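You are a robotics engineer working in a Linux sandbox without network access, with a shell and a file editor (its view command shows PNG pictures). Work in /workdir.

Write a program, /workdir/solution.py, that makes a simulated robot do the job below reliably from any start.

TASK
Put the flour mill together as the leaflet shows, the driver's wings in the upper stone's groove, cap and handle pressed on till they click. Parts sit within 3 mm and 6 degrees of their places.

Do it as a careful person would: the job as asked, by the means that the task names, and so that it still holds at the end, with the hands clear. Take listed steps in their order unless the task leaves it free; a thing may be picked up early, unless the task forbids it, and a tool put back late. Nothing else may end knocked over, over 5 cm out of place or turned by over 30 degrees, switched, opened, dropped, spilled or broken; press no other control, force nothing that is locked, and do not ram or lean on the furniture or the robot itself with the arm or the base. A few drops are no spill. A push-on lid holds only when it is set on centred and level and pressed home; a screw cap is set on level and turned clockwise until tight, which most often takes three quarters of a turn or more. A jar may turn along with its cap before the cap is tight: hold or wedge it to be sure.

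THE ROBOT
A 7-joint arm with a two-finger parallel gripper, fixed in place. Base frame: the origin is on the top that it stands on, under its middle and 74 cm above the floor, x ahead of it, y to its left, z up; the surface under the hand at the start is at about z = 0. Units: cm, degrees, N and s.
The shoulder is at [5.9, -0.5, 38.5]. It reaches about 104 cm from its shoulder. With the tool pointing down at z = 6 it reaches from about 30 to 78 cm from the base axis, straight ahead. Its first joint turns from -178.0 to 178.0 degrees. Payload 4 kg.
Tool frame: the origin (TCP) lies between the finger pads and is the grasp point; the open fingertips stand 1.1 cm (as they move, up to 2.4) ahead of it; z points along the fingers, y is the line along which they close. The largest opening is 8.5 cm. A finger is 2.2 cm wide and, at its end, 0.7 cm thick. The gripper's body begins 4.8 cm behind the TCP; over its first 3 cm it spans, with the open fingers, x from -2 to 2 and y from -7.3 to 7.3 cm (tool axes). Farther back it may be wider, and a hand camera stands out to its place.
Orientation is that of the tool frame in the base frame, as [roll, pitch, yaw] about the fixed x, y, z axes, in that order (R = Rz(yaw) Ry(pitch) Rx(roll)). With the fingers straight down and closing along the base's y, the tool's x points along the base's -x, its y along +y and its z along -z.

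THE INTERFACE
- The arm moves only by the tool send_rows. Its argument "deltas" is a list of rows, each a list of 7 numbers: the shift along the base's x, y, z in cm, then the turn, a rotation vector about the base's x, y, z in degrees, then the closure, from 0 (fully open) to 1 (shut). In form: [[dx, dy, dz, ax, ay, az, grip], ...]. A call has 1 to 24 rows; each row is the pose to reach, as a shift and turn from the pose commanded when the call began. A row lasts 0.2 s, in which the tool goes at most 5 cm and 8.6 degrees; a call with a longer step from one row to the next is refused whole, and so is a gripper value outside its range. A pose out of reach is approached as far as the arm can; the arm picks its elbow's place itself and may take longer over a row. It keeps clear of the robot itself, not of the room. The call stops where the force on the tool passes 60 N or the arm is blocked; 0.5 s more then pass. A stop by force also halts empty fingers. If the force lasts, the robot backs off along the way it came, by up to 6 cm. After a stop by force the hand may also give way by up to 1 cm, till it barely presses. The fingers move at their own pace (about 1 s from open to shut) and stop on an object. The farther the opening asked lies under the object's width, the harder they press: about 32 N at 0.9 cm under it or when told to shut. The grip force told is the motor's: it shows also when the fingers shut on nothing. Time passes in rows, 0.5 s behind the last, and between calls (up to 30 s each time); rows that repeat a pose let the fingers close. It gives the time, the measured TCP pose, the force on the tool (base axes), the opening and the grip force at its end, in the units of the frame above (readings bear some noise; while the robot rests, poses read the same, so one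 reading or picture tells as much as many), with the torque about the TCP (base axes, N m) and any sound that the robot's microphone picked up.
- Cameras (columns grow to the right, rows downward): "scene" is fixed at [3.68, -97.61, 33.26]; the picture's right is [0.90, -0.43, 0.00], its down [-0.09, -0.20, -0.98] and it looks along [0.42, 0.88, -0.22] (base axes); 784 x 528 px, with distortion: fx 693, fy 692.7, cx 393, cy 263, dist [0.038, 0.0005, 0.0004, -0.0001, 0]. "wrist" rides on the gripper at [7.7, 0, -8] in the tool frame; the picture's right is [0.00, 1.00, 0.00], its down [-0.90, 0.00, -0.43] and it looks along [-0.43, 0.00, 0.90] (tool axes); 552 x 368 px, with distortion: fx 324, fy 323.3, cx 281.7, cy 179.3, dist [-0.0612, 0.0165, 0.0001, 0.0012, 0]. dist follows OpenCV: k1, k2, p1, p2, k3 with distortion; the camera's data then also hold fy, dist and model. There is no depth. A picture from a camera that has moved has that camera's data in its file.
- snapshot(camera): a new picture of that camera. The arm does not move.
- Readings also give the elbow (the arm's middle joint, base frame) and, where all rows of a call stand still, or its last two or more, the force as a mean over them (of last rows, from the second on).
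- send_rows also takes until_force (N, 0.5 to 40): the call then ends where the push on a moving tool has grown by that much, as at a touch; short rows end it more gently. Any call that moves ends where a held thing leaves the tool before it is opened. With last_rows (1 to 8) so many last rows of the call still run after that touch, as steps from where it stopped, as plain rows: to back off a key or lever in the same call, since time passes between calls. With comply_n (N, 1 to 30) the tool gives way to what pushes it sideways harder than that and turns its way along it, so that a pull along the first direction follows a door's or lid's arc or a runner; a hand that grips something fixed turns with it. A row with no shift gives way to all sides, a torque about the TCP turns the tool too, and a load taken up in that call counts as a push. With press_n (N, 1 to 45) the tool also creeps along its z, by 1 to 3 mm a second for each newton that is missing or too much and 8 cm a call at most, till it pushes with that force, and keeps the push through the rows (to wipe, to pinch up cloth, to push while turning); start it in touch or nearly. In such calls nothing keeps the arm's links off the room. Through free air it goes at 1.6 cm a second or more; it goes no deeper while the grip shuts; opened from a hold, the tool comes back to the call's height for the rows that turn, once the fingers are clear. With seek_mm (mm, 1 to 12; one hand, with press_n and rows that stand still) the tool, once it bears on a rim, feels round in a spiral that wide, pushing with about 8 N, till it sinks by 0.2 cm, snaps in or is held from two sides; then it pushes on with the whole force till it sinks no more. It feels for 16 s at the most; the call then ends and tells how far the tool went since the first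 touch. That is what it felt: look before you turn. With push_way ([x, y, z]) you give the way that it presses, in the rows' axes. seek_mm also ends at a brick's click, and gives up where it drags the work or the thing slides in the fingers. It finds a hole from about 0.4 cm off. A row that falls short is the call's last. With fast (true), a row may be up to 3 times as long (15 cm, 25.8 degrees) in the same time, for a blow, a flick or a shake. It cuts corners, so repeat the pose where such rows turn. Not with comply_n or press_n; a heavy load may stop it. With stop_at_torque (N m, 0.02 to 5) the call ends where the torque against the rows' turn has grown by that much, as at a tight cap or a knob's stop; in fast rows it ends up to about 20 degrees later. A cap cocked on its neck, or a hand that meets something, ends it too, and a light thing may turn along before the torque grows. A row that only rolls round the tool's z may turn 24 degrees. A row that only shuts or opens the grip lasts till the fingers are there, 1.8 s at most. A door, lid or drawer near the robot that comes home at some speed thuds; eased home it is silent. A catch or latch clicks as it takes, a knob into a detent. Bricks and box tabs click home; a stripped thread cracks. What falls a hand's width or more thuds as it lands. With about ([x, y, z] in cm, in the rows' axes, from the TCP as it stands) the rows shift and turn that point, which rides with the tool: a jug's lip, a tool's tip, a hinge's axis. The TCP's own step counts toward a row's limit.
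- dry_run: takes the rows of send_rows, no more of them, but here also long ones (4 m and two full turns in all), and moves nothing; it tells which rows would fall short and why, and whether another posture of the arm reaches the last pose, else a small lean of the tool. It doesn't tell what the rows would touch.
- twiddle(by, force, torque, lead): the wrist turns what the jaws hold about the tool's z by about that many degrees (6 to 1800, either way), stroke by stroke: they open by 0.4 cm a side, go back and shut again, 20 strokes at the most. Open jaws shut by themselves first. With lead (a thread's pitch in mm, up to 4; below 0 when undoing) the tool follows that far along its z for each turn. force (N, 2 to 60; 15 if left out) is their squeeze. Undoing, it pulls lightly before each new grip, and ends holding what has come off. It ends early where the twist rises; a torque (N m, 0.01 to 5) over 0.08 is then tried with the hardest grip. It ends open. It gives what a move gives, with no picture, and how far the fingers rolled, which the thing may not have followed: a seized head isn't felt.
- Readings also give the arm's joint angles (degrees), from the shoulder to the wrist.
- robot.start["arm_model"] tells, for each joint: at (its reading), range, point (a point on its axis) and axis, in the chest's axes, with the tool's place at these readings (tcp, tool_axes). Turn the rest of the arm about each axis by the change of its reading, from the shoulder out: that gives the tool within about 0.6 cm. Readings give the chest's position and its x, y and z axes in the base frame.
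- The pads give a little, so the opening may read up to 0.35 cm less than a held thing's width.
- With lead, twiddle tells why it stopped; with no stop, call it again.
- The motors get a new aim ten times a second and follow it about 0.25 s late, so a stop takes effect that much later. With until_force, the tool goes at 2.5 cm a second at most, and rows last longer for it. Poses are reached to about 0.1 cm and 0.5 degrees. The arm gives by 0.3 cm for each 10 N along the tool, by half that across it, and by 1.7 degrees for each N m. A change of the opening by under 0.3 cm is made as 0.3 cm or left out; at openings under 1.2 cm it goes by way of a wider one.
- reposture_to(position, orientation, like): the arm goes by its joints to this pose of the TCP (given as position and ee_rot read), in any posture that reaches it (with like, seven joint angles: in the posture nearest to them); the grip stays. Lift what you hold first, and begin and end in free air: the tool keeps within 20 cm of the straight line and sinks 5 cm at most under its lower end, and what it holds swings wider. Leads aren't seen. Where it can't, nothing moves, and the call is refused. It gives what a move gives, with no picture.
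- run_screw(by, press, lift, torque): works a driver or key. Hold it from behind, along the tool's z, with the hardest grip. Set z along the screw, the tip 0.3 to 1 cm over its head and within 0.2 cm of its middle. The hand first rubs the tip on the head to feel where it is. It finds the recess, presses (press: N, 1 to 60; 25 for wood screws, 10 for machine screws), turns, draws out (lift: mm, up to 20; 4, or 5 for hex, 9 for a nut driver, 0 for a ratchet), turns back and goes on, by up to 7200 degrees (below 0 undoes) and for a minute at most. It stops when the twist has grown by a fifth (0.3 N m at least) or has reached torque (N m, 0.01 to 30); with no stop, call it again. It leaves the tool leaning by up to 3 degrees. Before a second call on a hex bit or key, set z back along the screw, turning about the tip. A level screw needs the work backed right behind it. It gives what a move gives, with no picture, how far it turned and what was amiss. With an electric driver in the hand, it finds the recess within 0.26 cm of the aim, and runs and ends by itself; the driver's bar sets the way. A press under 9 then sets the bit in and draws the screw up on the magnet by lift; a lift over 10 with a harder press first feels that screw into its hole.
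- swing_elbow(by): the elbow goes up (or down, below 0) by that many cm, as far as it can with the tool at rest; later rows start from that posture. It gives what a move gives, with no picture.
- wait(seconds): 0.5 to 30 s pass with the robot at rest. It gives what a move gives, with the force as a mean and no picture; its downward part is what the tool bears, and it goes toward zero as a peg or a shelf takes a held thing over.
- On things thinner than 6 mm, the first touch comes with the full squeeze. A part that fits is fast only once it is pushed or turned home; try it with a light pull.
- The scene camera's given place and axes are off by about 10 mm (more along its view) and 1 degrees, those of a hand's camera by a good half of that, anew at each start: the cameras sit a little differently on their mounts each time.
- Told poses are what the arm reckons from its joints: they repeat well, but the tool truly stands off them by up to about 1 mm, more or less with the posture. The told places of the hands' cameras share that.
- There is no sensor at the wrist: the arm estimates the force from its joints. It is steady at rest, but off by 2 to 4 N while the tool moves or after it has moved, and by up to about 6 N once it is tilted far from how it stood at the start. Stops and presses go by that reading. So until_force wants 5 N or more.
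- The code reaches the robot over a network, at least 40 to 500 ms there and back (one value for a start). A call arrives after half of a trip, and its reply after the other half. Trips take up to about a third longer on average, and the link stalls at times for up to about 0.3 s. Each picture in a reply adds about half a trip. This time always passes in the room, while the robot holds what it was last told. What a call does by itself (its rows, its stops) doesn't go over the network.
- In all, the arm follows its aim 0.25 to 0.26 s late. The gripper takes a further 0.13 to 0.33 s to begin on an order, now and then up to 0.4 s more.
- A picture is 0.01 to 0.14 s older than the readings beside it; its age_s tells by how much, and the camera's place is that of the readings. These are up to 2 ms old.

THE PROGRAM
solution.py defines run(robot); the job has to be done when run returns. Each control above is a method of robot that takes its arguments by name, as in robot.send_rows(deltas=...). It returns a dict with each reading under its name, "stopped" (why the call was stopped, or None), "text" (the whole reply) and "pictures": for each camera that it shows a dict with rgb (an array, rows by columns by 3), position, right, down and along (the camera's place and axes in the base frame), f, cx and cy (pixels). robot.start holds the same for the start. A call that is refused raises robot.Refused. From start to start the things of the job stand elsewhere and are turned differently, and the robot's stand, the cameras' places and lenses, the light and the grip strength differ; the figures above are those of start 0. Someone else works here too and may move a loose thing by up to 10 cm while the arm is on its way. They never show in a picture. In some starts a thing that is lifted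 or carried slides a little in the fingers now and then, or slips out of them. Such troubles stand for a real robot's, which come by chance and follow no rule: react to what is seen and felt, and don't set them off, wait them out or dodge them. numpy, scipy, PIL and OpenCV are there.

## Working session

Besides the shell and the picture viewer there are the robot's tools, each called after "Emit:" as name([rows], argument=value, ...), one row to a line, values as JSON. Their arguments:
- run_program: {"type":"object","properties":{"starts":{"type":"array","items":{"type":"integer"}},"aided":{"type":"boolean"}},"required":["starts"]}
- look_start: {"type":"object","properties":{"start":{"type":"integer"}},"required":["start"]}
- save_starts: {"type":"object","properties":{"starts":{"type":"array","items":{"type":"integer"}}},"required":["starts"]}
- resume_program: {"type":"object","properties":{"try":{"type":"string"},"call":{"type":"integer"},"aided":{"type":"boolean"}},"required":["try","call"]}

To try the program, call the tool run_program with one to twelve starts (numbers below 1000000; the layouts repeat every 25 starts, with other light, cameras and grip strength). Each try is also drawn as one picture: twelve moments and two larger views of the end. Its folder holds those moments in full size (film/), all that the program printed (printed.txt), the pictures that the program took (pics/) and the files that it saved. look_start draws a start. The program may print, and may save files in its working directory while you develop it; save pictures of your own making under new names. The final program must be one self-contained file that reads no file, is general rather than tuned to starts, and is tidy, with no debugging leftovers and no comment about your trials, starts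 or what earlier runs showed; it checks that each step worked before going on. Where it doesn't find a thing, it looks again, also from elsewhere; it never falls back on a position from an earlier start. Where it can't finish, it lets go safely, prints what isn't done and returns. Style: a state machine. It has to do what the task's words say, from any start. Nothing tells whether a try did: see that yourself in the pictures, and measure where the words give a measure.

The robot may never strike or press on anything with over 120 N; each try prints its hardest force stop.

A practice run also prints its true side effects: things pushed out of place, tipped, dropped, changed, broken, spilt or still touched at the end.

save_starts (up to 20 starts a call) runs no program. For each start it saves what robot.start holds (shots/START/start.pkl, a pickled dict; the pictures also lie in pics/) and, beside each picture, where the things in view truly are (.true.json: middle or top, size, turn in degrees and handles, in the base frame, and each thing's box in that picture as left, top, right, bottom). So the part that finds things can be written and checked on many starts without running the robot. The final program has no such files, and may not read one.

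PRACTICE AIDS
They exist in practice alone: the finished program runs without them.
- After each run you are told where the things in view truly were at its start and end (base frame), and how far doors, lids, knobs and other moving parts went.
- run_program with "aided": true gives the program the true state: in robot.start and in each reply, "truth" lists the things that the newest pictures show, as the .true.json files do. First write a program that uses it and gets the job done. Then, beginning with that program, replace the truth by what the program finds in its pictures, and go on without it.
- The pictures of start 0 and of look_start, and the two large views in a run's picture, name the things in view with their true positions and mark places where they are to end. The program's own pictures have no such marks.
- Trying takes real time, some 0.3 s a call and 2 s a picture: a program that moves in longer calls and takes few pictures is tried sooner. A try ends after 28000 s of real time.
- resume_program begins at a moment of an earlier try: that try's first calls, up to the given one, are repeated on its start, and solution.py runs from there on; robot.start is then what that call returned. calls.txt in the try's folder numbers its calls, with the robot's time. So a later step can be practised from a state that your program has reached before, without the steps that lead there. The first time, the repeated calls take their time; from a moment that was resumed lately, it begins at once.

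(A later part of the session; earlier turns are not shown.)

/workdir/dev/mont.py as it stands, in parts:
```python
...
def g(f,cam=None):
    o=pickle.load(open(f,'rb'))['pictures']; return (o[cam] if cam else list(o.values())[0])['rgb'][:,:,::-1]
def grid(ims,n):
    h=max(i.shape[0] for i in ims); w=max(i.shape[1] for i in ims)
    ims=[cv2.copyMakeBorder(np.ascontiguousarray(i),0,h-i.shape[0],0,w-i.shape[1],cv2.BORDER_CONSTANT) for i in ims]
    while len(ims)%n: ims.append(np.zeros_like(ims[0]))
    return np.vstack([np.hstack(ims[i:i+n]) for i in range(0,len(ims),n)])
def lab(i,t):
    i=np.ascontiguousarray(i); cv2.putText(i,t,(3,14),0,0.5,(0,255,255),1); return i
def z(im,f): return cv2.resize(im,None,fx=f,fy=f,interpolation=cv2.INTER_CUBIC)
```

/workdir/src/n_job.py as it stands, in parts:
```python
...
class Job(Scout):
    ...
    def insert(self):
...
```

```bash
cd /workdir && cat src/j_arm.py src/k_eyes.py src/n_job.py dev/rec.py dev/build.sh dev/lib.py dev/ov.py
```

```text
# ----------------------------------------------------------------------------
# The arm
# ----------------------------------------------------------------------------

def camera_pose(picture):
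    return pose(picture["position"], Rotation.from_matrix(
        np.c_[picture["right"], picture["down"], picture["along"]]).as_matrix())


class Arm:
    """Moves the robot and keeps its latest readings."""

    def __init__(self, robot):
        self.robot = robot
        self.note(robot.start)
        self.closure = 0.0
        self.told_mount = inverse(self.tool) @ camera_pose(robot.start["pictures"]["wrist"])

    def note(self, reply):
        self.tool = pose(reply["position"], Rotation.from_euler("xyz", reply["ee_rot"], degrees=True).as_matrix())
        self.opening = reply["grip_width"]
        self.force = np.array(reply["contact_force"], float)
        self.joints = reply["joint angles"]
        self.elbow = np.array(reply["elbow"], float)
        self.stopped = reply.get("stopped")
        self.clicked = "click" in reply.get("text", "").lower()

    def stance(self):
        now = stance(self.tool)
        now[5] += 360 * round((self.joints[6] - now[5]) / 360)
        return now

    def follow(self, poses, **stops):
        """Goes through the poses, a row each. False if something stopped it."""
        rows, origin = [], self.tool
        for before, after in zip([self.tool] + poses, poses):
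            step = change(before, after)
            count = math.ceil(max(np.linalg.norm(step[:3]) / 4.8, np.linalg.norm(step[3:]) / 8.2, 1))
            rows += [between(before, after, (k + 1) / count) for k in range(count)]
        for first in range(0, len(rows), 24):
            batch = rows[first:first + 24]
            self.note(self.robot.send_rows(deltas=[[*map(float, change(origin, row)), self.closure] for row in batch],
                                           **stops))
            if self.stopped:
                return False
            origin = batch[-1]
        return True

    def line(self, goal, pace=1.5, **stops):
        """Goes straight to a pose, by pace cm a row."""
        step = change(self.tool, goal)
        count = math.ceil(max(np.linalg.norm(step[:3]) / pace, np.linalg.norm(step[3:]) / (4 * max(pace, 0.3)), 1))
        return self.follow([between(self.tool, goal, (k + 1) / count) for k in range(count)], **stops)

    def move_by(self, offset, pace=1.5, **stops):
        return self.line(within_reach(pose(offset) @ self.tool), pace, **stops)

    def open_to(self, opening):
        self.closure = float(np.clip(1 - opening / FULL_OPENING, 0, 1))
        self.follow([self.tool] * 3)

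    def picture(self):
        """A picture from the hand, at rest."""
        self.note(self.robot.wait(seconds=0.5))
        picture = self.robot.snapshot(camera="wrist")["pictures"]["wrist"]
        self.tool = camera_pose(picture) @ inverse(self.told_mount)
        return picture


# ----------------------------------------------------------------------------
# Moving about and looking
# ----------------------------------------------------------------------------

FOUND = 0.36


class Setback(Exception):
    """A step did not go as planned."""


class Scout:
    """Takes the hand from place to place, and keeps the world up to date with what its camera sees."""

    def __init__(self, robot):
        self.arm = Arm(robot)
        self.world = World()
        self.mount = self.arm.told_mount
        self.table = np.zeros(4)
        self.held = None
        self.in_hand = None

    def load(self):
        return (PARTS[self.held].shape, self.in_hand) if self.held else None

    def way_to(self, goal):
        return route(self.world, self.arm.stance(), stance(goal), round(self.arm.opening, 1),
                     self.world.cloud(self.held), self.load())

    def go(self, goal, pace=4.5):
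        """Goes through free air to a pose."""
        legs = self.way_to(goal)
        if legs is None:
            raise Setback("no clear way")
        dbg("go", stance(goal), "over", legs[0][1][2], len(legs))  #dbg
        for a, b, bulge in legs:
            if np.abs(b - a).max() > 0.02 and not self.arm.follow(leg(a, b, bulge, pace)):
                raise Setback("stopped on the way")

    def snap(self):
        view = View(self.arm.picture(), self.arm.tool, self.mount, self.table)
        view.hand = (hand_shape(self.arm.opening), self.arm.tool)
        view.screens = [view.hand]
        return view

    def screened(self, views, *without):
        for view in views:
            view.screens = [view.hand] + self.world.things(self.held, *without)
            if self.held and self.held not in without:
                view.screens.append((PARTS[self.held].shape, view.tool @ self.in_hand))
        return views

    def look(self, target, distance, slant, count, name=None, eyes=()):
        """Pictures of a place from several sides; if a part is named, with little in front of it."""
        views, eyes, cloud = [], list(eyes), self.world.cloud()
        specks = apply(self.world.at[name], self.world.shapes[name].specks) if name else np.array([target])
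        for _ in range(count):
            choices = []
            for cost, tool in viewpoints(self.mount, np.asarray(target), distance, slant, eyes, self.arm.stance()[5]):
                if len(choices) == 25:
                    break
                if self.world.room(tool, FULL_OPENING, cloud) > 2.0:
                    eye, covered = (tool @ self.mount)[:3, 3], np.zeros(len(specks), bool)
                    for shape, at in self.world.things(name):
                        covered |= hidden(shape, apply(inverse(at), eye), apply(inverse(at), specks))
                    choices.append((cost + 5 * covered.mean(), tool))
            choices.sort(key=lambda choice: choice[0])
            goal = next((tool for _, tool in choices[:6] if self.way_to(tool)), None)
            if goal is None:
                return views + (self.look(target, distance + 6, slant, count - len(views), name, eyes)
                                if distance < 70 else [])
            self.go(goal)
            views.append(self.snap())
            eyes.append(views[-1].eye)
        return views

    def seek(self, name, views, near=None, within=0.0):
        """Searches the views for a thing, anywhere on the table or near a place. Gives its likeness and pose."""
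        part, world = PARTS[name], self.world
        large = part.shape.radius > 10
        allowed = world.free_plan(name) > (1.0 if name != "leaflet" else 0.0)
        if name == "board":
            allowed &= world.floor(PLAN.reshape(-1, 2)).reshape(allowed.shape) == 0
        if near is not None:
            allowed &= np.linalg.norm(PLAN - near[:2], axis=2) < within
        spots = likely_spots(part.shape, self.screened(views, name), allowed, 3 if large else 4)
        floor = (lambda points, margin: np.zeros(len(points))) if large else world.floor
        score, at = search(part, part.rests, spots, views, floor, max(3.0, 0.45 * part.shape.radius))
        dbg("seek", name, score, err(name, at))  #dbg
        return score, at

    def survey(self):
        """Finds the furniture of the job, learns how the camera sits, and notes where the parts are."""
        world = self.world
        self.arm.open_to(FULL_OPENING)
        self.arm.move_by((0, 0, 8), 4)
        views = []
        for bearing, radius, out in ((45, 42, -10), (35, 54, -28), (0, 54, -28), (-35, 54, -28), (-45, 42, -10),
                                     (0, 40, -5)):
            self.go(from_stance([bearing, radius, 47, 0, out, 0]))
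            views.append(self.snap())
        self.table = table_colour(views)
        for view in views:
            view.table = self.table
        world.table = table_top(views)
        for name in ("leaflet", "housing"):
            score, at = self.seek(name, views)
            if score > FOUND - 0.08:
                world.at[name] = at
        if "housing" not in world.at:
            raise Setback("the housing is not to be seen")
        world.unseen_below = 17.5 if "leaflet" in world.at else 27.0
        views += self.calibrate(views)
        while len(world.boards) < 2:
            score, at = self.seek("board", views)
            if score < FOUND - 0.08:
                break
            world.boards.append(at)
        for board in world.boards:
            eyes = []
            for x, y in ((-7, -7), (7, -7), (7, 7), (-7, 7)):
                views += self.look(apply(board, (x, y, BOARD)), 40, 18, 1, eyes=eyes[-1:])
                eyes.append(views[-1].eye)
        world.table = table_top(self.screened(views))
        for k, board in enumerate(world.boards):
            world.boards[k] = settle(world.shapes["board"], board, views, 0.5)
        if "leaflet" in world.at:
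            world.at["leaflet"] = self.seek("leaflet", views)[1]
        self.find_socket(views)
        for name in ("hopper", "bed stone", "runner stone", "bar", "driver", "cap", "hoop", "drawer", "crank", "spring",
                     "handle"):
            score, at = self.seek(name, views)
            if score > FOUND:
                world.at[name] = at
        world.unseen_below = 0.0

    def calibrate(self, older):
        """Learns the camera's true place on the hand from close views of the housing, from all round."""
        world, part = self.world, PARTS["housing"]
        views, centre = [], apply(world.at["housing"], (0, -1.25, DECK))
        for distance, slant in ((30, 5), (25, 30), (23, 20), (28, 35), (22, 15), (25, 30), (34, 25)):
            views += self.look(centre, distance, slant, 1, eyes=[view.eye for view in views])
        _, at = search(part, part.rests, [centre[:2]], self.screened(views, "housing"), world.floor, 2.5)
        self.mount, (world.at["housing"],) = calibrate([(part.shape, at)], views, self.mount,
                                                       np.geomspace(10, 1, 20))
        for view in older + views:
            view.mounted(self.mount)
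        dbg("mount", change(self.arm.told_mount, self.mount), likeness(part.shape, world.at["housing"], views), err("housing", world.at["housing"]))  #dbg
        return views

    def find_socket(self, views):
        """Finds the corner of a board at which the spindle stands in its socket."""
        shape, moves, guesses = PARTS["spindle"].shape + FITTINGS, lattice(1.5, 0.3), []
        for board, yaw in product(self.world.boards, (0, 90, 180, 270)):
            at = board @ turn(z=yaw) @ SOCKET_AT
            near = clearest(self.screened(views, "spindle", "fittings"), shape, at, 5)
            scores = likeness(shape, at, near, moves, 0.2)
            guesses.append((scores.max(), pose(moves[scores.argmax()]) @ at))
        score, at = max(guesses, key=lambda guess: guess[0], default=(0, None))
        dbg("socket", np.array([g[0] for g in guesses]), err("spindle", at))  #dbg
        if score > 0.25:
            self.world.at.update(fittings=at, spindle=at)

    def measure(self, name):
        """Looks closely at a loose part where it is thought to be. False if it is not there."""
        part, world = PARTS[name], self.world
        centre = apply(world.at[name], part.shape.middle)
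        if name == "spindle" and world.at[name][2, 2] > 0.9:
            views = self.screened(self.look(centre + 3 * Z, 22, 45, 3, name), name)
            at = max((fit(part.shape, world.at[name] @ turn(z=yaw), views, leeway((0.15, 0.15, 0.1), (2, 2, 20)),
                          about=np.zeros(3))[0] for yaw in (0, 22, 45, 67)),
                     key=lambda at: likeness(part.shape, at, views)[0])
            score = likeness(part.shape, at, views)[0]
        else:
            views = self.screened(self.look(centre, 16 + 1.2 * part.shape.radius, 28, 3, name), name)
            score, at = search(part, part.rests, [centre[:2]], views, world.floor, 1.5)
            if at is not None:
                score, at = polish(part.shape, at, views, world.floor)
        dbg("measure", name, score, err(name, at)); show(f"measure {name}", views, part.shape, at)  #dbg
        if score > FOUND:
            world.at[name] = at
        return score > FOUND


# ----------------------------------------------------------------------------
# The job, as a state machine
# ----------------------------------------------------------------------------

# seat: the part's pose in the mill's frame. entry: how far above the seat it first meets what guides it.
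Step = namedtuple("Step", "name seat entry guide")
SPINDLE_FOOT = 4.0
SPINDLE_TIP = SPINDLE_FOOT + SPINDLE_LENGTH
STEPS = [
    Step("bed stone", shift(z=DECK), BUSH_TOP - DECK, "housing"),
    Step("runner stone", shift(z=DECK + STONE), 0.0, "housing"),
    Step("spindle", shift(z=SPINDLE_FOOT), DECK + 2 * STONE - SPINDLE_FOOT, "housing"),
    Step("driver", shift(z=9.6), SPINDLE_TIP - 9.6, "spindle"),
    Step("spring", shift(z=12.0), SPINDLE_TIP - 12.0, "spindle"),
    Step("hoop", shift(z=DECK), SPINDLE_TIP - DECK, "housing"),
    Step("hopper", shift(z=11.0), SPINDLE_TIP - 11.0, "hoop"),
    Step("bar", shift(z=14.9), SPINDLE_TIP - 14.9, "spindle"),
    Step("crank", shift(z=16.6), SPINDLE_TIP - 16.6, "spindle"),
    Step("cap", shift(z=18.2), SPINDLE_TIP - 18.2, "spindle"),
    Step("handle", shift(PIN_AT, 0, 17.4), PIN_TOP - 0.8, "crank"),
    Step("drawer", shift(0, FRONT, SILL), 0.0, "housing"),
]
HOVER = 1.2


class Job(Scout):
    def __init__(self, robot):
        super().__init__(robot)
        self.done = []
        self.tries = 0
        self.shunned = []
        self.grip = self.source = self.target = None
        self.last_move = True

    @property
    def step(self):
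        return STEPS[len(self.done)]

    @property
    def seat(self):
        return self.world.at["housing"] @ self.step.seat

    def run(self, state="start"):
        while state != "end":
            dbg("==", state, self.step.name if len(self.done) < len(STEPS) else ""); checkpoint(self, state)  #dbg
            state = getattr(self, state)()

    def start(self):
        self.survey()
        return "locate"

    def locate(self):
        if len(self.done) >= LIMIT: return "end"  #dbg
        if not self.measure(self.step.name):
            raise Setback("not there")
        return "plan"

    def plan(self):
        move = plan_move(self.world, self.step.name, self.seat, self.step.entry + HOVER, self.shunned)
        if move is None:
            raise Setback("no grip will do")
        self.grip, self.source, self.target, self.last_move = move
        dbg("plan", self.grip.cost, self.grip.tool[:3, 3], self.source.cost, stance(self.source.tool), self.source.opening, self.target.cost, stance(self.target.tool), self.target.opening, self.last_move)  #dbg
        return "pick"

    def pick(self):
        name, arm, grip = self.step.name, self.arm, self.grip
        shape, at = PARTS[name].shape, self.source.at
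        up = way_up(self.source.tool)
        self.go(within_reach(pose(up * 5) @ self.source.tool))
        arm.open_to(self.source.opening)
        views = self.screened([self.snap()], name)
        at = fit(shape, at, views, leeway((0.1, 0.1, 0.04), (0.3, 0.3, 1)), (3, 2, 1.5, 1, 1))[0]
        dbg("before pick", likeness(shape, at, views), change(self.source.at, at)); show("pick", views, shape, at)  #dbg
        if likeness(shape, at, views)[0] < 0.25:
            raise Setback("it has moved")
        tool = at @ grip.tool
        arm.line(pose(up * 2.5) @ tool, 1.0)
        if not arm.line(tool, 0.4, until_force=8):
            raise Setback("the fingers met something")
        arm.line(tool)
        arm.open_to(0)
        off = apply(inverse(arm.tool), tool[:3, 3])
        self.held, self.in_hand = name, shift(off[0], 0, off[2]) @ inverse(grip.tool)
        dbg("gripped", arm.opening, grip.width, off)  #dbg
        arm.move_by(up * 4.5, 0.6)
        self.see_held()
        return "carry"

    def see_held(self):
        """Finds how the part sits between the pads. Gives the picture."""
        shape, view = PARTS[self.held].shape, self.snap()
        views, centre = self.screened([view], self.held), self.grip.centre
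        before = view.tool @ self.in_hand
        moves, guesses = lattice(0.9, 0.15, (view.tool[:3, 0], view.tool[:3, 2])), []
        for tip in np.arange(-4, 5) * min(6.0, 20 / shape.radius):
            at = nudged(before, np.r_[0, 0, 0, view.tool[:3, 1] * tip], apply(before, centre))
            scores = likeness(shape, at, views, moves, 0.08) - 0.05 * np.linalg.norm(moves, axis=1) - 0.002 * abs(tip)
            guesses.append((scores.max(), pose(moves[scores.argmax()]) @ at))
        belief = leeway((0.2, 0.05, 0.12), (2, 3, 3), view.tool)
        tries = [fit(shape, at, views, belief, (3, 3, 2, 2, 1.5, 1, 1), centre, expected)[0]
                 for at, expected in [(before, before)] + [(at, at) for _, at in sorted(guesses, key=lambda g: -g[0])[:2]]]
        scores = [likeness(shape, at, views)[0] for at in tries]
        at = tries[int(np.argmax(scores + np.array([0.03, 0, 0])))]
        self.in_hand = inverse(view.tool) @ at
        dbg("held", np.array(scores), change(self.grip_frame(inverse(self.grip.tool)), self.grip_frame(self.in_hand)), err(self.held, at)); show("held", views, shape, at)  #dbg
        return view

    def grip_frame(self, in_hand):  #dbg
        return in_hand @ pose(self.grip.centre)  #dbg

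    def carry(self):
        self.go(within_reach(raised(self.target.at, self.step.entry + HOVER) @ inverse(self.in_hand)), 3.0)
        return "align"

    def align(self):
        for _ in range(3):
            view = self.see_held()
            goal = raised(self.target.at, self.step.entry + HOVER) @ inverse(self.in_hand)
            step = change(self.arm.tool @ self.in_hand, goal @ self.in_hand)
            dbg("align", step)  #dbg
            self.arm.line(goal, 0.5)
            if np.linalg.norm(step[:2]) < 0.15 and np.linalg.norm(step[3:]) < 1.5:
                break
        return "insert"

    def insert(self):
        arm = self.arm
        goal = self.target.at @ inverse(self.in_hand)
        free = arm.line(raised(goal, 1.2), 0.4, until_force=6)
        dbg("insert", free, change(goal, arm.tool))  #dbg
        if free:
            free = arm.line(raised(goal, -0.8), 0.1, until_force=6)
            dbg("insert", free, change(goal, arm.tool))  #dbg
        return "release"

    def release(self):
        arm, name = self.arm, self.held
        self.world.at[name] = arm.tool @ self.in_hand
        arm.open_to(self.target.opening)
        self.held = None
        arm.move_by(way_up(arm.tool) * 5, 0.8)
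        arm.open_to(FULL_OPENING)
        return "check"

    def check(self):
        name, world = self.step.name, self.world
        shape = PARTS[name].shape
        views = self.screened(self.look(apply(world.at[name], shape.middle), 24, 35, 3, name), name)
        at = world.at[name] = fit(shape, world.at[name], views, leeway(0.3, 3))[0]
        dbg("check", likeness(shape, at, views), change(np.eye(4), inverse(world.at["housing"]) @ at), err(name, at)); show("check", views, shape, at)  #dbg
        self.done.append(name)
        return "locate"


def run(robot):
    robot = REC[0] = Rec(robot)  #dbg
    if RESUME: return resume(robot)  #dbg
    Job(robot).run()

import pickle, time, os
TN={'housing':'flour mill housing','bed stone':'bed stone','runner stone':'runner stone','hoop':'wooden hoop','hopper':'hopper','driver':'winged driver','bar':'bearing bar','crank':'mill crank','cap':'spindle cap','handle':'crank handle','spring':'short spring','spindle':'spindle','drawer':'flour drawer','leaflet':'flour mill leaflet','board1':'hopper board','board2':'millstone board'}
class Rec:
    """dev proxy: logs calls, keeps pictures with readings"""
    def __init__(s,robot,n=0):
        s._r=robot; s.start=robot.start; s.Refused=robot.Refused; s.n=n; s.last=robot.start; s.log=open('log.txt','w'); s.tag=''; s.truth={t['name']:t for t in robot.start.get('truth',None) or []}; s.pic=None
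    def __getattr__(s,name):
        f=getattr(s._r,name)
        def call(**kw):
            o=f(**kw); s.n+=1
            for t in o.get('truth',[]) or []: s.truth[t['name']]=t
            if name=='snapshot':
                d={k:v for k,v in s.last.items() if k not in('pictures','truth','text')}; d['pictures']=o['pictures']; d['truth']=o.get('truth'); d['tag']=s.tag
                pickle.dump(d,open(f's{s.n:04d}.pkl','wb')); s.pic=s.n
                s.log.write(f'  [{s.n}] snap\n')
            elif name!='dry_run':
                s.last=o; extra=[l for l in o['text'].split('\n') if l.split(':')[0] not in ('t','position','ee_rot','contact_force','wrist_torque','grip_width','grasp_force','joint angles','elbow','chest position','chest axes',"joints allow a turn about the tool's z of")]
                kk=' '.join(f"{k}={np.round(v,2).tolist()}" if k!='deltas' else f"{len(v)}x{np.round(v[-1],2).tolist()}".replace(' ','') for k,v in kw.items())
                s.log.write(f"  [{s.n}] {name if name!='send_rows' else ''} {kk} p={o['position']} F={o['contact_force']} w={o['grip_width']} q={[round(a) for a in o['joint angles']]} {o['stopped'] or ''} {extra or ''}\n".replace(', ',','))
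            s.log.flush()
            return o
        return call
REC=[None]; VERBOSE=False
np.set_printoptions(precision=2,suppress=True,linewidth=200)
def dbg(*a):
    t=' '.join(str(np.round(x,2)) if isinstance(x,(np.ndarray,float,np.floating)) else str(x) for x in a)
    if REC[0]: REC[0].log.write(t+'\n'); REC[0].log.flush()
    elif VERBOSE: print(t)
def err(n,at):
    if at is None: return 'none'
    c=apply(at,PARTS[n].shape.middle); s=f"at {c.round(2)} yaw {heading(at[:3,0]):.1f} tilt {angle(at[:3,2],Z):.1f}"
    T=REC[0].truth if REC[0] else {}
    ts=[T[TN[k]] for k in ([n] if n!='board' else ['board1','board2']) if TN[k] in T]
    if ts:
        t=min(ts,key=lambda t:np.linalg.norm(c-t['centre'])); d=c-t['centre']; p=PARTS[n].period
        if n=='board': d[2]=0
        s+=f" ERR {d.round(2)} y{wrap(heading(at[:3,0])-t['yaw'],p) if p else 0:.1f} t{angle(at[:3,2],Z)-t['tilt']:.0f}"+(' ***' if np.linalg.norm(d)>0.6 else '')
    return s
def draw(v,items,f=1.0,crop=None,size=330):
    im=np.clip(v.rgb[:,:,::-1],0,255).astype(np.uint8); P=[v.pixels(outline(sh,at,v,4)[0]) for sh,at in items]
    if crop is not None:
        px=np.clip(v.pixels(apply(items[crop][1],items[crop][0].corners)),0,v.size); lo=px.min(0);hi=px.max(0); c=(lo+hi)/2; h=min(max(hi-lo)/2+20,260); s=size/(2*h)
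        M=np.array([[s,0,size/2-s*c[0]],[0,s,size/2-s*c[1]]]); im=cv2.warpAffine(im,M,(size,size),flags=cv2.INTER_CUBIC)
    else:
        M=np.array([[f,0,(f-1)/2],[0,f,(f-1)/2]]); im=np.ascontiguousarray(cv2.resize(im,None,fx=f,fy=f,interpolation=cv2.INTER_CUBIC))
    for i,px in enumerate(P):
        for p in px@M[:,:2].T+M[:,2]: cv2.circle(im,tuple(np.round(p*16).astype(int)),11,[(0,255,0),(255,0,255),(255,255,0),(255,0,0)][i%4],-1,cv2.LINE_AA,4)
    return im
def show(tag,views,shape,at,more=()):
    if not REC[0] or at is None: return
    for k,v in enumerate(views):
        im=draw(v,[(shape,at),*more],crop=0,size=400); cv2.putText(im,f'{REC[0].n} {tag}',(3,14),0,0.5,(0,255,255),1); cv2.imwrite(f'o{REC[0].n:04d}_{tag.replace(" ","_")}_{k}.jpg',im)
def checkpoint(job,state):
    d={k:v for k,v in job.__dict__.items() if k not in('arm','world')}
    for k,v in d.items():
        if isinstance(v,tuple) and hasattr(v,'_fields'): d[k]=('NT',type(v).__name__,tuple(v))
    d['shunned']=[]
    w={k:v for k,v in job.world.__dict__.items() if k!='shapes'}; a={k:v for k,v in job.arm.__dict__.items() if k!='robot'}
    pickle.dump((state,d,w,a,REC[0].truth),open(f'ck{REC[0].n:04d}.pkl','wb'))
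def resume(robot):
    state,d,w,a,T=pickle.load(open(f'/workdir/runs/{RESUME[0]}/ck{RESUME[1]:04d}.pkl','rb')); robot.n=RESUME[1]; robot.truth={**T,**robot.truth}
    job=Job.__new__(Job); job.world=World(); job.world.__dict__.update(w); job.arm=Arm.__new__(Arm); job.arm.__dict__.update(a); job.arm.robot=robot
    for k,v in d.items(): setattr(job,k,globals()[v[1]](*v[2]) if isinstance(v,tuple) and len(v)==3 and v[0]=='NT' else v)
    if 'experiment' in globals(): return experiment(job,state)
    job.run(RESUME[2] if len(RESUME)>2 else state)
#!/bin/bash
# usage: build.sh LIMIT [RESUME-tuple] [extra file]
cd /workdir
{ cat src/[a-z]_*.py dev/rec.py; echo "LIMIT=${1:-99}"; echo "RESUME=${2:-None}"; [ -n "$3" ] && cat "$3"; } > solution.py
python -c "exec(open('solution.py').read())" && echo built
import glob,pickle,os,sys,json,time
for _f in sorted(glob.glob('/workdir/src/[a-m]_*.py')): exec(compile(open(_f).read(),_f,'exec'))
exec(open('/workdir/dev/rec.py').read()); VERBOSE=True
from mont import grid,lab,z as zoom
NOM=pose([7.68,0.01,-8.1],turn(y=-25.5)[:3,:3]@np.array([[0,-1,0],[1,0,0],[0,0,1.]]))
def tool_of(r): return pose(r['position'],Rotation.from_euler('xyz',r['ee_rot'],degrees=True).as_matrix())
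def campose(c): return pose(c['position'],np.c_[c['right'],c['down'],c['along']])
TN={'housing':'flour mill housing','bed stone':'bed stone','runner stone':'runner stone','hoop':'wooden hoop','hopper':'hopper','driver':'winged driver','bar':'bearing bar','crank':'mill crank','cap':'spindle cap','handle':'crank handle','spring':'short spring','spindle':'spindle','drawer':'flour drawer','leaflet':'flour mill leaflet','board1':'hopper board','board2':'millstone board'}
SURVEY=[0,1,2,3,4,6,7,8,9,11]
def load(run):
    out=[];T={}
    for f in sorted(glob.glob(f'/workdir/runs/{run}/s0*.pkl')):
        d=pickle.load(open(f,'rb')); d['file']=os.path.basename(f)[:-4]; out.append(d)
        for t in d.get('truth') or []: T[t['name']]=t
    return out,T
SHAPES={k:p.shape for k,p in PARTS.items()}
HAND=hand_shape(8.52)
def mkviews(D,mount):
    vs=[]
    for d in D:
        c=d['pictures']['wrist']; v=View(c,campose(c)@inverse(NOM),mount,None); v.hand=(hand_shape(d['grip_width']),v.tool); v.screens=[v.hand]; v.tag=d['tag']; v.name=d['file']; vs.append(v)
    t=table_colour(vs[:3])
    for v in vs: v.table=t
    return vs
import sys,glob,cv2
from mont import grid
run=sys.argv[1]; pats=sys.argv[2].split(','); n=int(sys.argv[3]) if len(sys.argv)>3 else 5; lo=int(sys.argv[4]) if len(sys.argv)>4 else 0; hi=int(sys.argv[5]) if len(sys.argv)>5 else 9999
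fs=[f for f in sorted(glob.glob(f'/workdir/runs/{run}/o*.jpg')) if any(p in f.split('/')[-1] for p in pats) and lo<=int(f.split('/')[-1][1:5])<=hi]
cv2.imwrite('/workdir/tmp/m.png',grid([cv2.resize(cv2.imread(f),(330,330),interpolation=cv2.INTER_AREA) if n>4 else cv2.imread(f) for f in fs[:20]],n))
```

View /workdir/start0/pics/000_scene.png

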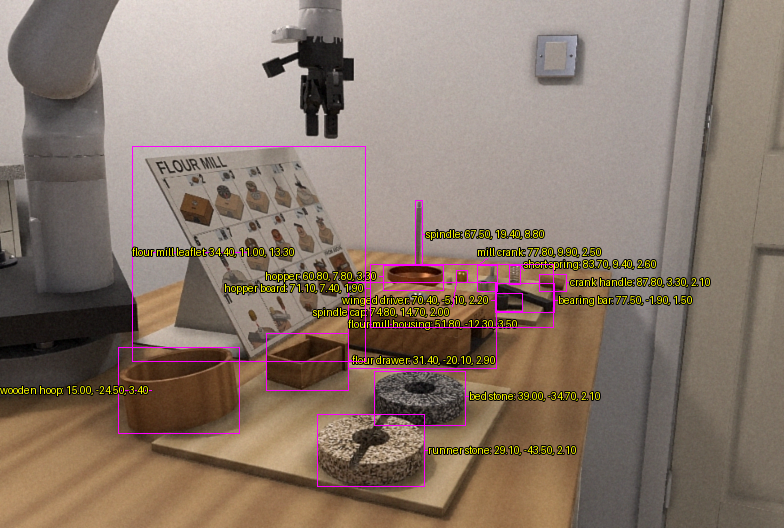

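```bash
cd /workdir && ls runs/011_start0 | head -150 | tr '\n' ' '; ls tmp | head -80 | tr '\n' ' '; grep -v '^  \[' runs/011_start0/log.txt | cut -c1-220 | tail -90; cat runs/011_start0/printed.txt | tail -40
```

```text
calls.txt ck0000.pkl ck0076.pkl ck0087.pkl ck0098.pkl ck0102.pkl ck0105.pkl ck0107.pkl ck0110.pkl ck0120.pkl ck0132.pkl ck0143.pkl ck0147.pkl ck0150.pkl ck0152.pkl ck0155.pkl ck0165.pkl ck0177.pkl ck0188.pkl film film.png log.txt o0087_measure_bed_stone_0.jpg o0087_measure_bed_stone_1.jpg o0087_measure_bed_stone_2.jpg o0091_pick_0.jpg o0098_held_0.jpg o0104_held_0.jpg o0120_check_0.jpg o0120_check_1.jpg o0120_check_2.jpg o0132_measure_runner_stone_0.jpg o0132_measure_runner_stone_1.jpg o0132_measure_runner_stone_2.jpg o0136_pick_0.jpg o0143_held_0.jpg o0149_held_0.jpg o0165_check_0.jpg o0165_check_1.jpg o0165_check_2.jpg o0177_measure_spindle_0.jpg o0177_measure_spindle_1.jpg o0177_measure_spindle_2.jpg o0181_pick_0.jpg o0188_held_0.jpg pics printed.txt s0006.pkl s0009.pkl s0012.pkl s0015.pkl s0018.pkl s0021.pkl s0024.pkl s0028.pkl s0033.pkl s0036.pkl s0040.pkl s0044.pkl s0049.pkl s0052.pkl s0055.pkl s0058.pkl s0062.pkl s0065.pkl s0068.pkl s0072.pkl s0076.pkl s0079.pkl s0083.pkl s0087.pkl s0091.pkl s0098.pkl s0104.pkl s0113.pkl s0116.pkl s0120.pkl s0123.pkl s0127.pkl s0132.pkl s0136.pkl s0143.pkl s0149.pkl s0158.pkl s0161.pkl s0165.pkl s0168.pkl s0172.pkl s0177.pkl s0181.pkl s0188.pkl solution.py cal.pkl fit5.pkl g.png m.png m2.png stats.pkl sv0.png sv1.png world.pkl mount [-0.67  0.18  0.84  0.03  0.24 -0.21] [0.63] at [ 51.78 -12.3    3.51] yaw 39.4 tilt 0.0 ERR [-0.02  0.    0.01] y0.4 t0
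seek board 0.49 at [ 31.28 -33.1    0.38] yaw 42.9 tilt 0.1 ERR [-0.02 -0.1   0.  ] y-0.1 t0
seek board 0.49 at [71.1   7.57  0.43] yaw 45.2 tilt 0.2 ERR [0.   0.17 0.  ] y0.2 t0
go [-71.55  48.35  29.82   0.     0.   -93.34] over 29.82 1
go [-42.73  55.84  30.64 -15.     0.22 -45.84] over 30.64 1
go [-59.01  33.68  29.84   0.     0.   -88.14] over 29.84 1
go [-52.22  46.94  28.1  -14.64   3.28   2.39] over 28.1 1
go [  2.51  66.17  31.08  -1.19 -14.95  25.45] over 31.08 1
go [ 18.24  74.67  26.89 -17.88 -11.41  47.55] over 26.89 1
go [  7.52  65.52  30.28   1.96 -14.87 -52.49] over 30.28 1
go [ 17.41  51.19  29.88   0.     0.   110.37] over 29.88 1
seek leaflet 0.74 at [34.5  10.86 13.4 ] yaw 44.8 tilt 0.4 ERR [ 0.1  -0.14  0.1 ] y-0.2 t0
socket [0.13 0.05 0.14 0.09 0.38 0.09 0.09 0.13] at [67.53 19.56  8.69] yaw 45.1 tilt 0.2 ERR [ 0.03  0.16 -0.11] y0.1 t0
seek hopper 0.6 at [60.76  7.84  3.39] yaw -3.4 tilt 0.2 ERR [-0.04  0.04  0.09] y0.0 t0
seek bed stone 0.67 at [ 38.97 -34.66   2.13] yaw -0.4 tilt 1.0 ERR [-0.03  0.04  0.03] y0.0 t1
seek runner stone 0.61 at [ 29.09 -43.46   2.09] yaw 49.0 tilt 0.4 ERR [-0.01  0.04 -0.01] y-0.0 t0
seek bar 0.64 at [77.55 -1.84  1.41] yaw 104.1 tilt 5.7 ERR [ 0.05  0.06 -0.09] y0.1 t1
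seek driver 0.62 at [70.43 -4.92  2.19] yaw 148.8 tilt 0.2 ERR [ 0.03  0.18 -0.01] y0.8 t0
seek cap 0.8 at [74.79 14.8   1.97] yaw -0.1 tilt 3.3 ERR [-0.01  0.1  -0.03] y0.0 t3
seek hoop 0.59 at [ 14.84 -24.45   3.42] yaw 2.9 tilt 7.4 ERR [-0.16  0.05  0.02] y0.0 t0
seek drawer 0.56 at [ 31.33 -20.16   2.89] yaw 120.4 tilt 0.5 ERR [-0.07 -0.06 -0.01] y0.4 t0
seek crank 0.35 at [-20.   -10.85   1.24] yaw 26.5 tilt 146.4 ERR [-97.8  -20.75  -1.26] y-18.5 t146 ***
seek spring 0.42 at [75.59  7.55  2.13] yaw 128.6 tilt 96.5 ERR [-8.11 -1.85 -0.47] y0.0 t97 ***
seek handle 0.64 at [87.87  3.4   2.14] yaw -134.5 tilt 81.0 ERR [0.07 0.1  0.04] y0.0 t-0
== locate bed stone
go [-43.66  47.05  14.93   0.     0.   102.23] over 14.93 1
go [-46.89  50.23  14.93   0.     0.   -14.54] over 14.93 1
go [ -48.74   46.33   14.93    0.      0.   -132.69] over 14.93 1
measure bed stone 0.65 at [ 38.97 -34.7    2.13] yaw 1.4 tilt 0.0 ERR [-0.03  0.    0.03] y0.0 t0
== plan bed stone
plan 0.6 [0.   3.21 3.5 ] 0.05 [-44.49  50.59   4.53  -0.     0.   -59.14] 5.58 0.73 [-13.65  43.19   9.71  -0.    -0.02  83.02] 5.58 True
== pick bed stone
go [-44.49  50.59   9.53  -0.     0.   -59.14] over 9.53 1
before pick [0.57] [-0.03 -0.01  0.02  0.07 -0.   -0.02]
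gripped 3.53 3.58 [-0.04  0.06  0.08]
held [0.52 0.52 0.46] [ 0.02  0.04  0.07 -0.33 -0.59 -0.32] at [ 38.91 -34.7    6.62] yaw -103.2 tilt 0.8 ERR [-0.09 -0.    0.12] y0.0 t1
== carry bed stone
go [-13.71  43.16  11.77   0.63   0.24  82.75] over 15.07 3
== align bed stone
held [0.46 0.46 0.46] [ 0.02  0.03  0.17  0.37 -0.67 -0.44] at [ 50.92 -11.33   9.11] yaw 69.3 tilt 0.7 ERR [-0.08  0.07  0.11] y0.0 t-0
align [ 0.07 -0.01  0.2  -0.48 -0.56  0.04]
== insert bed stone
insert True [-0.   -0.05  1.15 -0.02 -0.11 -0.03]
insert False [-0.    0.03  0.1  -0.17  0.05 -0.02]
== release bed stone
== check bed stone
go [-10.55  50.8   21.24   0.93  14.97  71.44] over 21.24 1
go [-10.39  40.97  20.93  -0.97 -14.97 116.28] over 20.93 1
go [-19.11  49.72  21.24  14.94   1.31 -10.  ] over 21.24 1
check [0.6] [-0.04  0.1   6.24  0.18  0.01 29.81] at [ 50.89 -11.28   7.35] yaw 69.2 tilt 0.2 ERR [-0.01  0.02  0.05] y0.0 t0
== locate runner stone
go [-62.47  51.62  14.91   0.     0.   -14.55] over 14.91 1
go [-59.32  48.42  14.91   0.     0.   102.3 ] over 14.91 1
go [ -64.27   47.7    14.91    0.      0.   -132.75] over 14.91 1
measure runner stone 0.44 at [ 29.07 -43.44   2.13] yaw 43.8 tilt 0.0 ERR [-0.03  0.06  0.03] y-5.2 t0
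== plan runner stone
plan 0.6 [0.   3.21 3.4 ] 0.05 [-63.11  46.1    4.43   0.     0.   -73.08] 5.58 0.05 [-16.37  49.    11.81  -0.    -0.02  55.73] 5.58 True
== pick runner stone
go [-63.11  46.1    9.43   0.     0.   -73.08] over 9.43 1
before pick [0.33] [ 0.02  0.    0.01 -0.   -0.02  0.11]
gripped 3.55 3.58 [-0.03  0.07  0.05]
held [0.28 0.28 0.33] [ 0.02 -0.   -0.15 -1.28  3.15 -2.  ] at [ 29.11 -43.39   6.68] yaw 46.0 tilt 3.5 ERR [0.01 0.11 0.18] y-2.0 t3
== carry runner stone
go [-16.33  49.06  12.86  -1.83   2.85  53.69] over 14.9 3
== align runner stone
held [0.35 0.37 0.37] [ 0.1   0.01 -0.12 -1.4   2.95 -2.57] at [ 50.93 -11.28  10.67] yaw -139.8 tilt 0.4 ERR [-0.07  0.02  0.07] y-1.8 t-4
align [ 0.05 -0.04  0.04  0.33 -0.16 -0.86]
== insert runner stone
insert True [ 0.09 -0.04  1.16 -0.07  0.23  0.37]
insert False [-0.01 -0.03  0.36 -0.03  0.01 -0.13]
== release runner stone
== check runner stone
go [-10.95  51.57  23.5    0.84  14.98  56.78] over 23.5 1
go [ -9.99  41.73  23.59  -1.09 -14.96 100.83] over 23.59 1
go [-20.08  49.54  23.5   14.92   1.54 -24.09] over 23.5 1
check [0.6] [   0.05   -0.      8.42   -0.18    0.42 -176.96] at [ 51.02 -11.3    9.53] yaw -137.6 tilt 0.3 ERR [-0.08  0.1   0.03] y0.4 t0
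== locate spindle
go [ 13.56  66.56  23.54  14.96   1.07 -40.93] over 23.54 1
go [ 22.49  63.96  23.36 -14.95   1.27 100.14] over 23.36 1
go [  12.63   60.68   22.7    16.25  -13.64 -115.  ] over 22.7 1
measure spindle 0.45 at [67.48 19.51  8.79] yaw 133.2 tilt 0.2 ERR [-0.02  0.11 -0.01] y-1.8 t0
== plan spindle
plan 0.0 [ 0.    0.   13.62] 0.0 [ 17.59  64.49  14.67   0.14  -0.1  -64.41] 2.87 0.0 [-14.14  46.38  17.63  -0.    -0.02 -36.5 ] 2.87 True
== pick spindle
go [ 17.58  64.48  19.67   0.14  -0.1  -64.4 ] over 19.67 1
before pick [0.36] [-0.03 -0.01  0.   -0.02 -0.07  0.  ]
gripped 0.89 0.87 [-0.    0.02  0.04]
held [0.3  0.34 0.29] [0.02 0.03 0.16 0.02 2.88 0.23] at [67.58 19.32 13.15] yaw 133.2 tilt 2.9 ERR [ 0.08 -0.08 -0.05] y-0.8 t3
== carry spindle
go [-14.14  46.44  25.59   1.69   2.31 -36.26] over 28.18 3
Traceback (most recent call last):
  File "solution.py", line 1471, in run
    Job(robot).run()
    ~~~~~~~~~~~~~~^^
  File "solution.py", line 1358, in run
    state = getattr(self, state)()
  File "solution.py", line 1425, in carry
    self.go(within_reach(raised(self.target.at, self.step.entry + HOVER) @ inverse(self.in_hand)), 3.0)
    ~~~~~~~^^^^^^^^^^^^^^^^^^^^^^^^^^^^^^^^^^^^^^^^^^^^^^^^^^^^^^^^^^^^^^^^^^^^^^^^^^^^^^^^^^^^^^^^^^^^
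  File "solution.py", line 1166, in go
    raise Setback("stopped on the way")
<run_path>.Setback: stopped on the way
```

```bash
cd /workdir && cat shots/0/pics/*scene.true.json | head -c 5000; cat dev/mont.py
```

```text
{"time_s": 0.0, "things": [{"name": "flour mill housing", "centre": [51.8, -12.3, 3.5], "size": [17.0, 16.5, 7.0], "yaw": 39.0, "tilt": 0, "foot_top_z": [0.0, 7.0], "box": [348, 282, 496, 368]}, {"name": "bed stone", "centre": [39.0, -34.7, 2.1], "size": [10.0, 10.0, 2.2], "yaw": 135.0, "tilt": 0, "foot_top_z": [1.0, 3.2], "box": [374, 371, 465, 425]}, {"name": "runner stone", "centre": [29.1, -43.5, 2.1], "size": [10.0, 10.0, 2.2], "yaw": 49.0, "tilt": 0, "foot_top_z": [1.0, 3.2], "box": [317, 414, 424, 486]}, {"name": "wooden hoop", "centre": [15.0, -24.5, 3.4], "size": [11.7, 11.7, 5.4], "yaw": -156.0, "tilt": 7, "foot_top_z": [-0.2, 7.0], "box": [118, 347, 239, 433]}, {"name": "flour drawer", "centre": [31.4, -20.1, 2.9], "size": [6.6, 10.1, 3.7], "yaw": 120.0, "tilt": 0, "foot_top_z": [1.0, 4.7], "box": [266, 333, 348, 390]}, {"name": "spindle", "centre": [67.5, 19.4, 8.8], "size": [1.0, 1.0, 15.5], "yaw": 45.0, "tilt": 0, "foot_top_z": [1.0, 16.5], "box": [415, 200, 422, 265]}, {"name": "winged driver", "centre": [70.4, -5.1, 2.2], "size": [7.2, 2.3, 2.4], "yaw": -32.0, "tilt": 0, "foot_top_z": [1.0, 3.4], "box": [495, 293, 522, 311]}, {"name": "short spring", "centre": [83.7, 9.4, 2.6], "size": [2.2, 2.1, 3.2], "yaw": 114.0, "tilt": 0, "foot_top_z": [1.0, 4.2], "box": [509, 265, 520, 284]}, {"name": "hopper", "centre": [60.8, 7.8, 3.3], "size": [11.7, 11.7, 4.6], "yaw": 45.0, "tilt": 0, "foot_top_z": [1.0, 5.6], "box": [383, 265, 443, 290]}, {"name": "bearing bar", "centre": [77.5, -1.9, 1.5], "size": [11.4, 2.2, 1.7], "yaw": -76.0, "tilt": 5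, "foot_top_z": [0.2, 2.8], "box": [495, 283, 554, 312]}, {"name": "mill crank", "centre": [77.8, 9.9, 2.5], "size": [10.4, 2.3, 2.9], "yaw": 45.0, "tilt": 0, "foot_top_z": [1.0, 3.9], "box": [477, 265, 497, 291]}, {"name": "crank handle", "centre": [87.8, 3.3, 2.1], "size": [2.6, 2.6, 4.6], "yaw": -103.0, "tilt": 81, "foot_top_z": [0.2, 4.0], "box": [539, 274, 566, 291]}, {"name": "spindle cap", "centre": [74.8, 14.7, 2.0], "size": [2.2, 2.2, 2.0], "yaw": 37.0, "tilt": 0, "foot_top_z": [1.0, 3.0], "box": [456, 270, 467, 282]}, {"name": "flour mill leaflet", "centre": [34.4, 11.0, 13.3], "size": [42.0, 19.3, 26.5], "yaw": 45.0, "tilt": 0, "foot_top_z": [0.0, 26.5], "box": [132, 146, 365, 361]}, {"name": "hopper board", "centre": [71.1, 7.4, 1.9], "size": [28.0, 30.0, 3.8], "yaw": 45.0, "tilt": 0, "foot_top_z": [0.0, 3.8], "box": [370, 264, 553, 327]}]}import cv2,numpy as np,pickle,sys,glob,os
def g(f,cam=None):
    o=pickle.load(open(f,'rb'))['pictures']; return (o[cam] if cam else list(o.values())[0])['rgb'][:,:,::-1]
def grid(ims,n):
    h=max(i.shape[0] for i in ims); w=max(i.shape[1] for i in ims)
    ims=[cv2.copyMakeBorder(np.ascontiguousarray(i),0,h-i.shape[0],0,w-i.shape[1],cv2.BORDER_CONSTANT) for i in ims]
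    while len(ims)%n: ims.append(np.zeros_like(ims[0]))
    return np.vstack([np.hstack(ims[i:i+n]) for i in range(0,len(ims),n)])
def lab(i,t):
    i=np.ascontiguousarray(i); cv2.putText(i,t,(3,14),0,0.5,(0,255,255),1); return i
def z(im,f): return cv2.resize(im,None,fx=f,fy=f,interpolation=cv2.INTER_CUBIC)
```

```bash
cd /workdir && cat > tmp/a.py <<'E'
import sys; sys.path.insert(0,'dev')
from mont import *
ims=[lab(z(g(f'runs/011_start0/s{n:04d}.pkl'),1.4),str(n)) for n in (158,161,165,149)]
cv2.imwrite('tmp/m.png',grid(ims,2))
E
python tmp/a.py; ls runs/00[2-8]*/ | head -100 | tr '\n' ' '
```

```text
runs/002_start1/: pics  runs/003_start3/: calls.txt film film.png pics printed.txt solution.py  runs/004_start3/: all.pkl calls.txt film film.png l0_-14.pkl l0_0.pkl l0_14.pkl l1_-14.pkl l1_0.pkl l1_14.pkl l2_-14.pkl l2_0.pkl l2_14.pkl pics printed.txt solution.py  runs/005_start2/: bed_-135_50.pkl bed_-45_55.pkl bed_-45_85.pkl bed_45_55.pkl calls.txt drawer_-143_50.pkl drawer_-53_45.pkl drawer_-90_40.pkl film film.png grip_180_0.3.pkl grip_180_0.6.pkl grip_180_0.8.pkl grip_180_0.pkl grip_180_1.pkl grip_90_0.pkl gripw_180_0.3.pkl gripw_180_0.6.pkl gripw_180_0.8.pkl gripw_180_0.pkl gripw_180_1.pkl hoop_-100_50.pkl hoop_-45_55.pkl hoop_0_55.pkl housing_-135_50.pkl housing_-45_35.pkl housing_-45_50.pkl housing_-45_85.pkl pics printed.txt runner_-143_50.pkl runner_-45_85.pkl runner_-53_50.pkl runner_37_55.pkl solution.py  runs/005_start5/: bar_-45_55.pkl bar_135_50.pkl bar_135_85.pkl bar_45_35.pkl bar_45_50.pkl calls.txt cap_0_50.pkl cap_90_40.pkl crank_-45_55.pkl crank_135_50.pkl crank_45_35.pkl crank_45_50.pkl drawer_-50_50.pkl drawer_-90_50.pkl drawer_130_55.pkl drawer_45_50.pkl drawer_45_85.pkl driver_-45_55.pkl driver_135_55.pkl driver_135_85.pkl driver_45_55.pkl driver_90_45.pkl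 film film.png handle_-90_45.pkl handle_0_50.pkl handle_90_45.pkl hopper_0_55.pkl hopper_45_35.pkl hopper_45_50.pkl hopper_90_45.pkl housing_-45_50.pkl housing_135_50.pkl 
```

View /workdir/tmp/m.png

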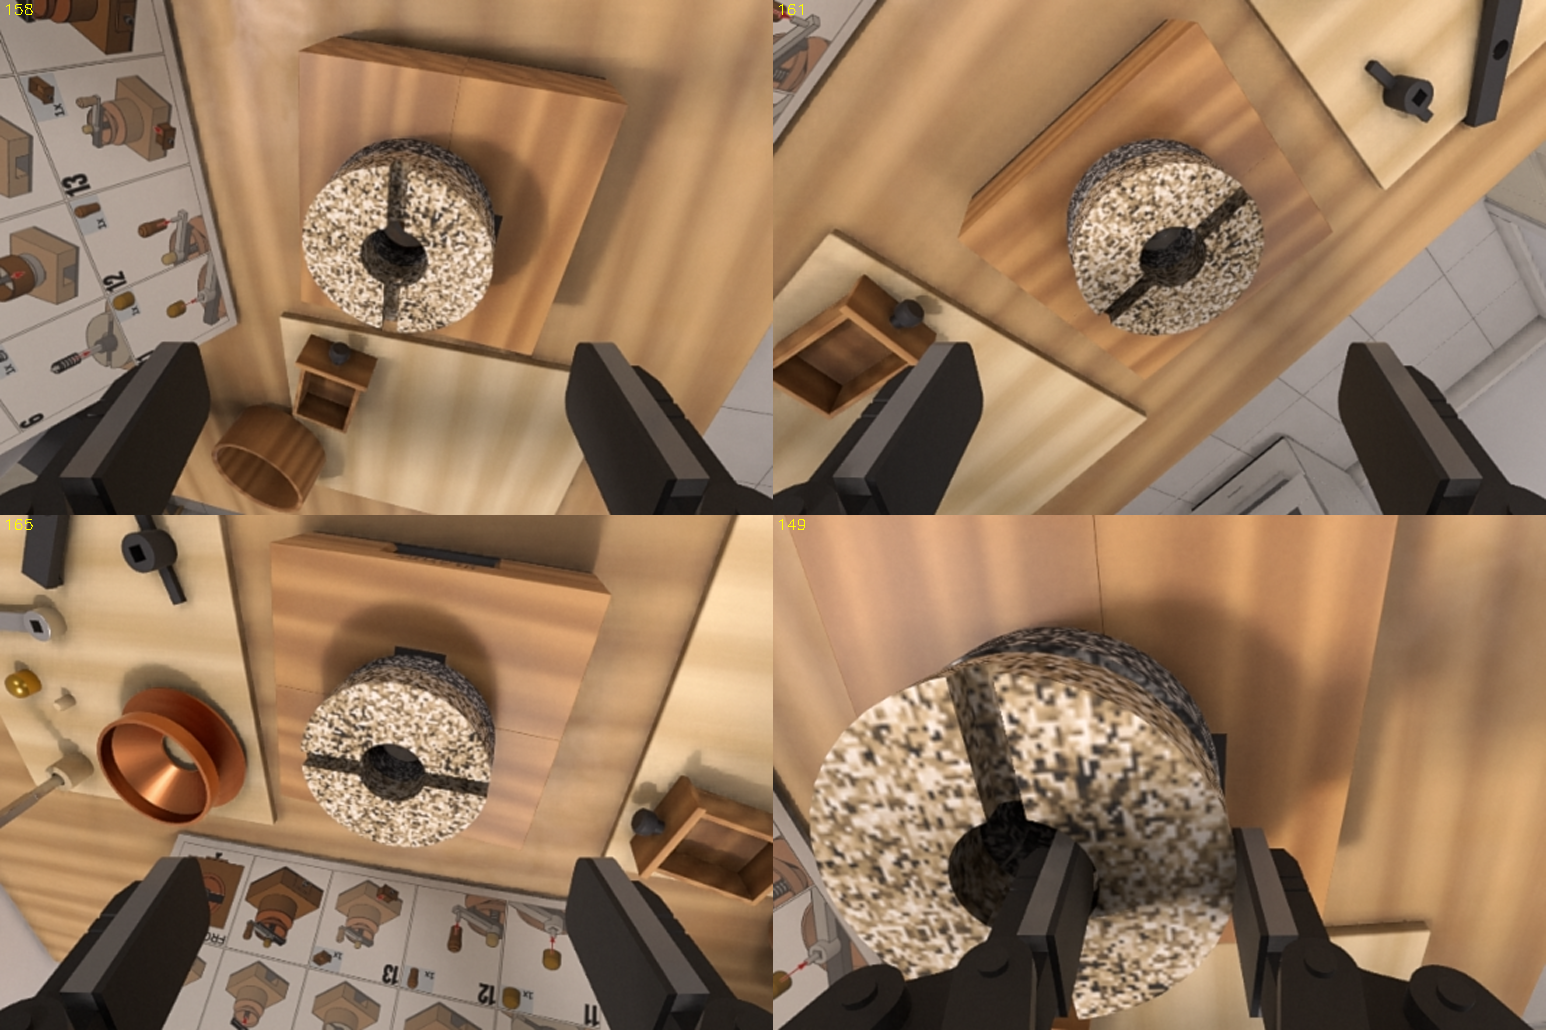

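```bash
cd /workdir && cat > tmp/a.py <<'E'
import sys; sys.path.insert(0,'dev')
from mont import *
ims=[lab(g(f'runs/004_start3/l{a}_{b}.pkl'),f'{a} {b}') for a in (0,1,2) for b in (-14,0,14)]
cv2.imwrite('tmp/m.png',grid(ims,3))
E
python tmp/a.py
```

```text
(no output)
```

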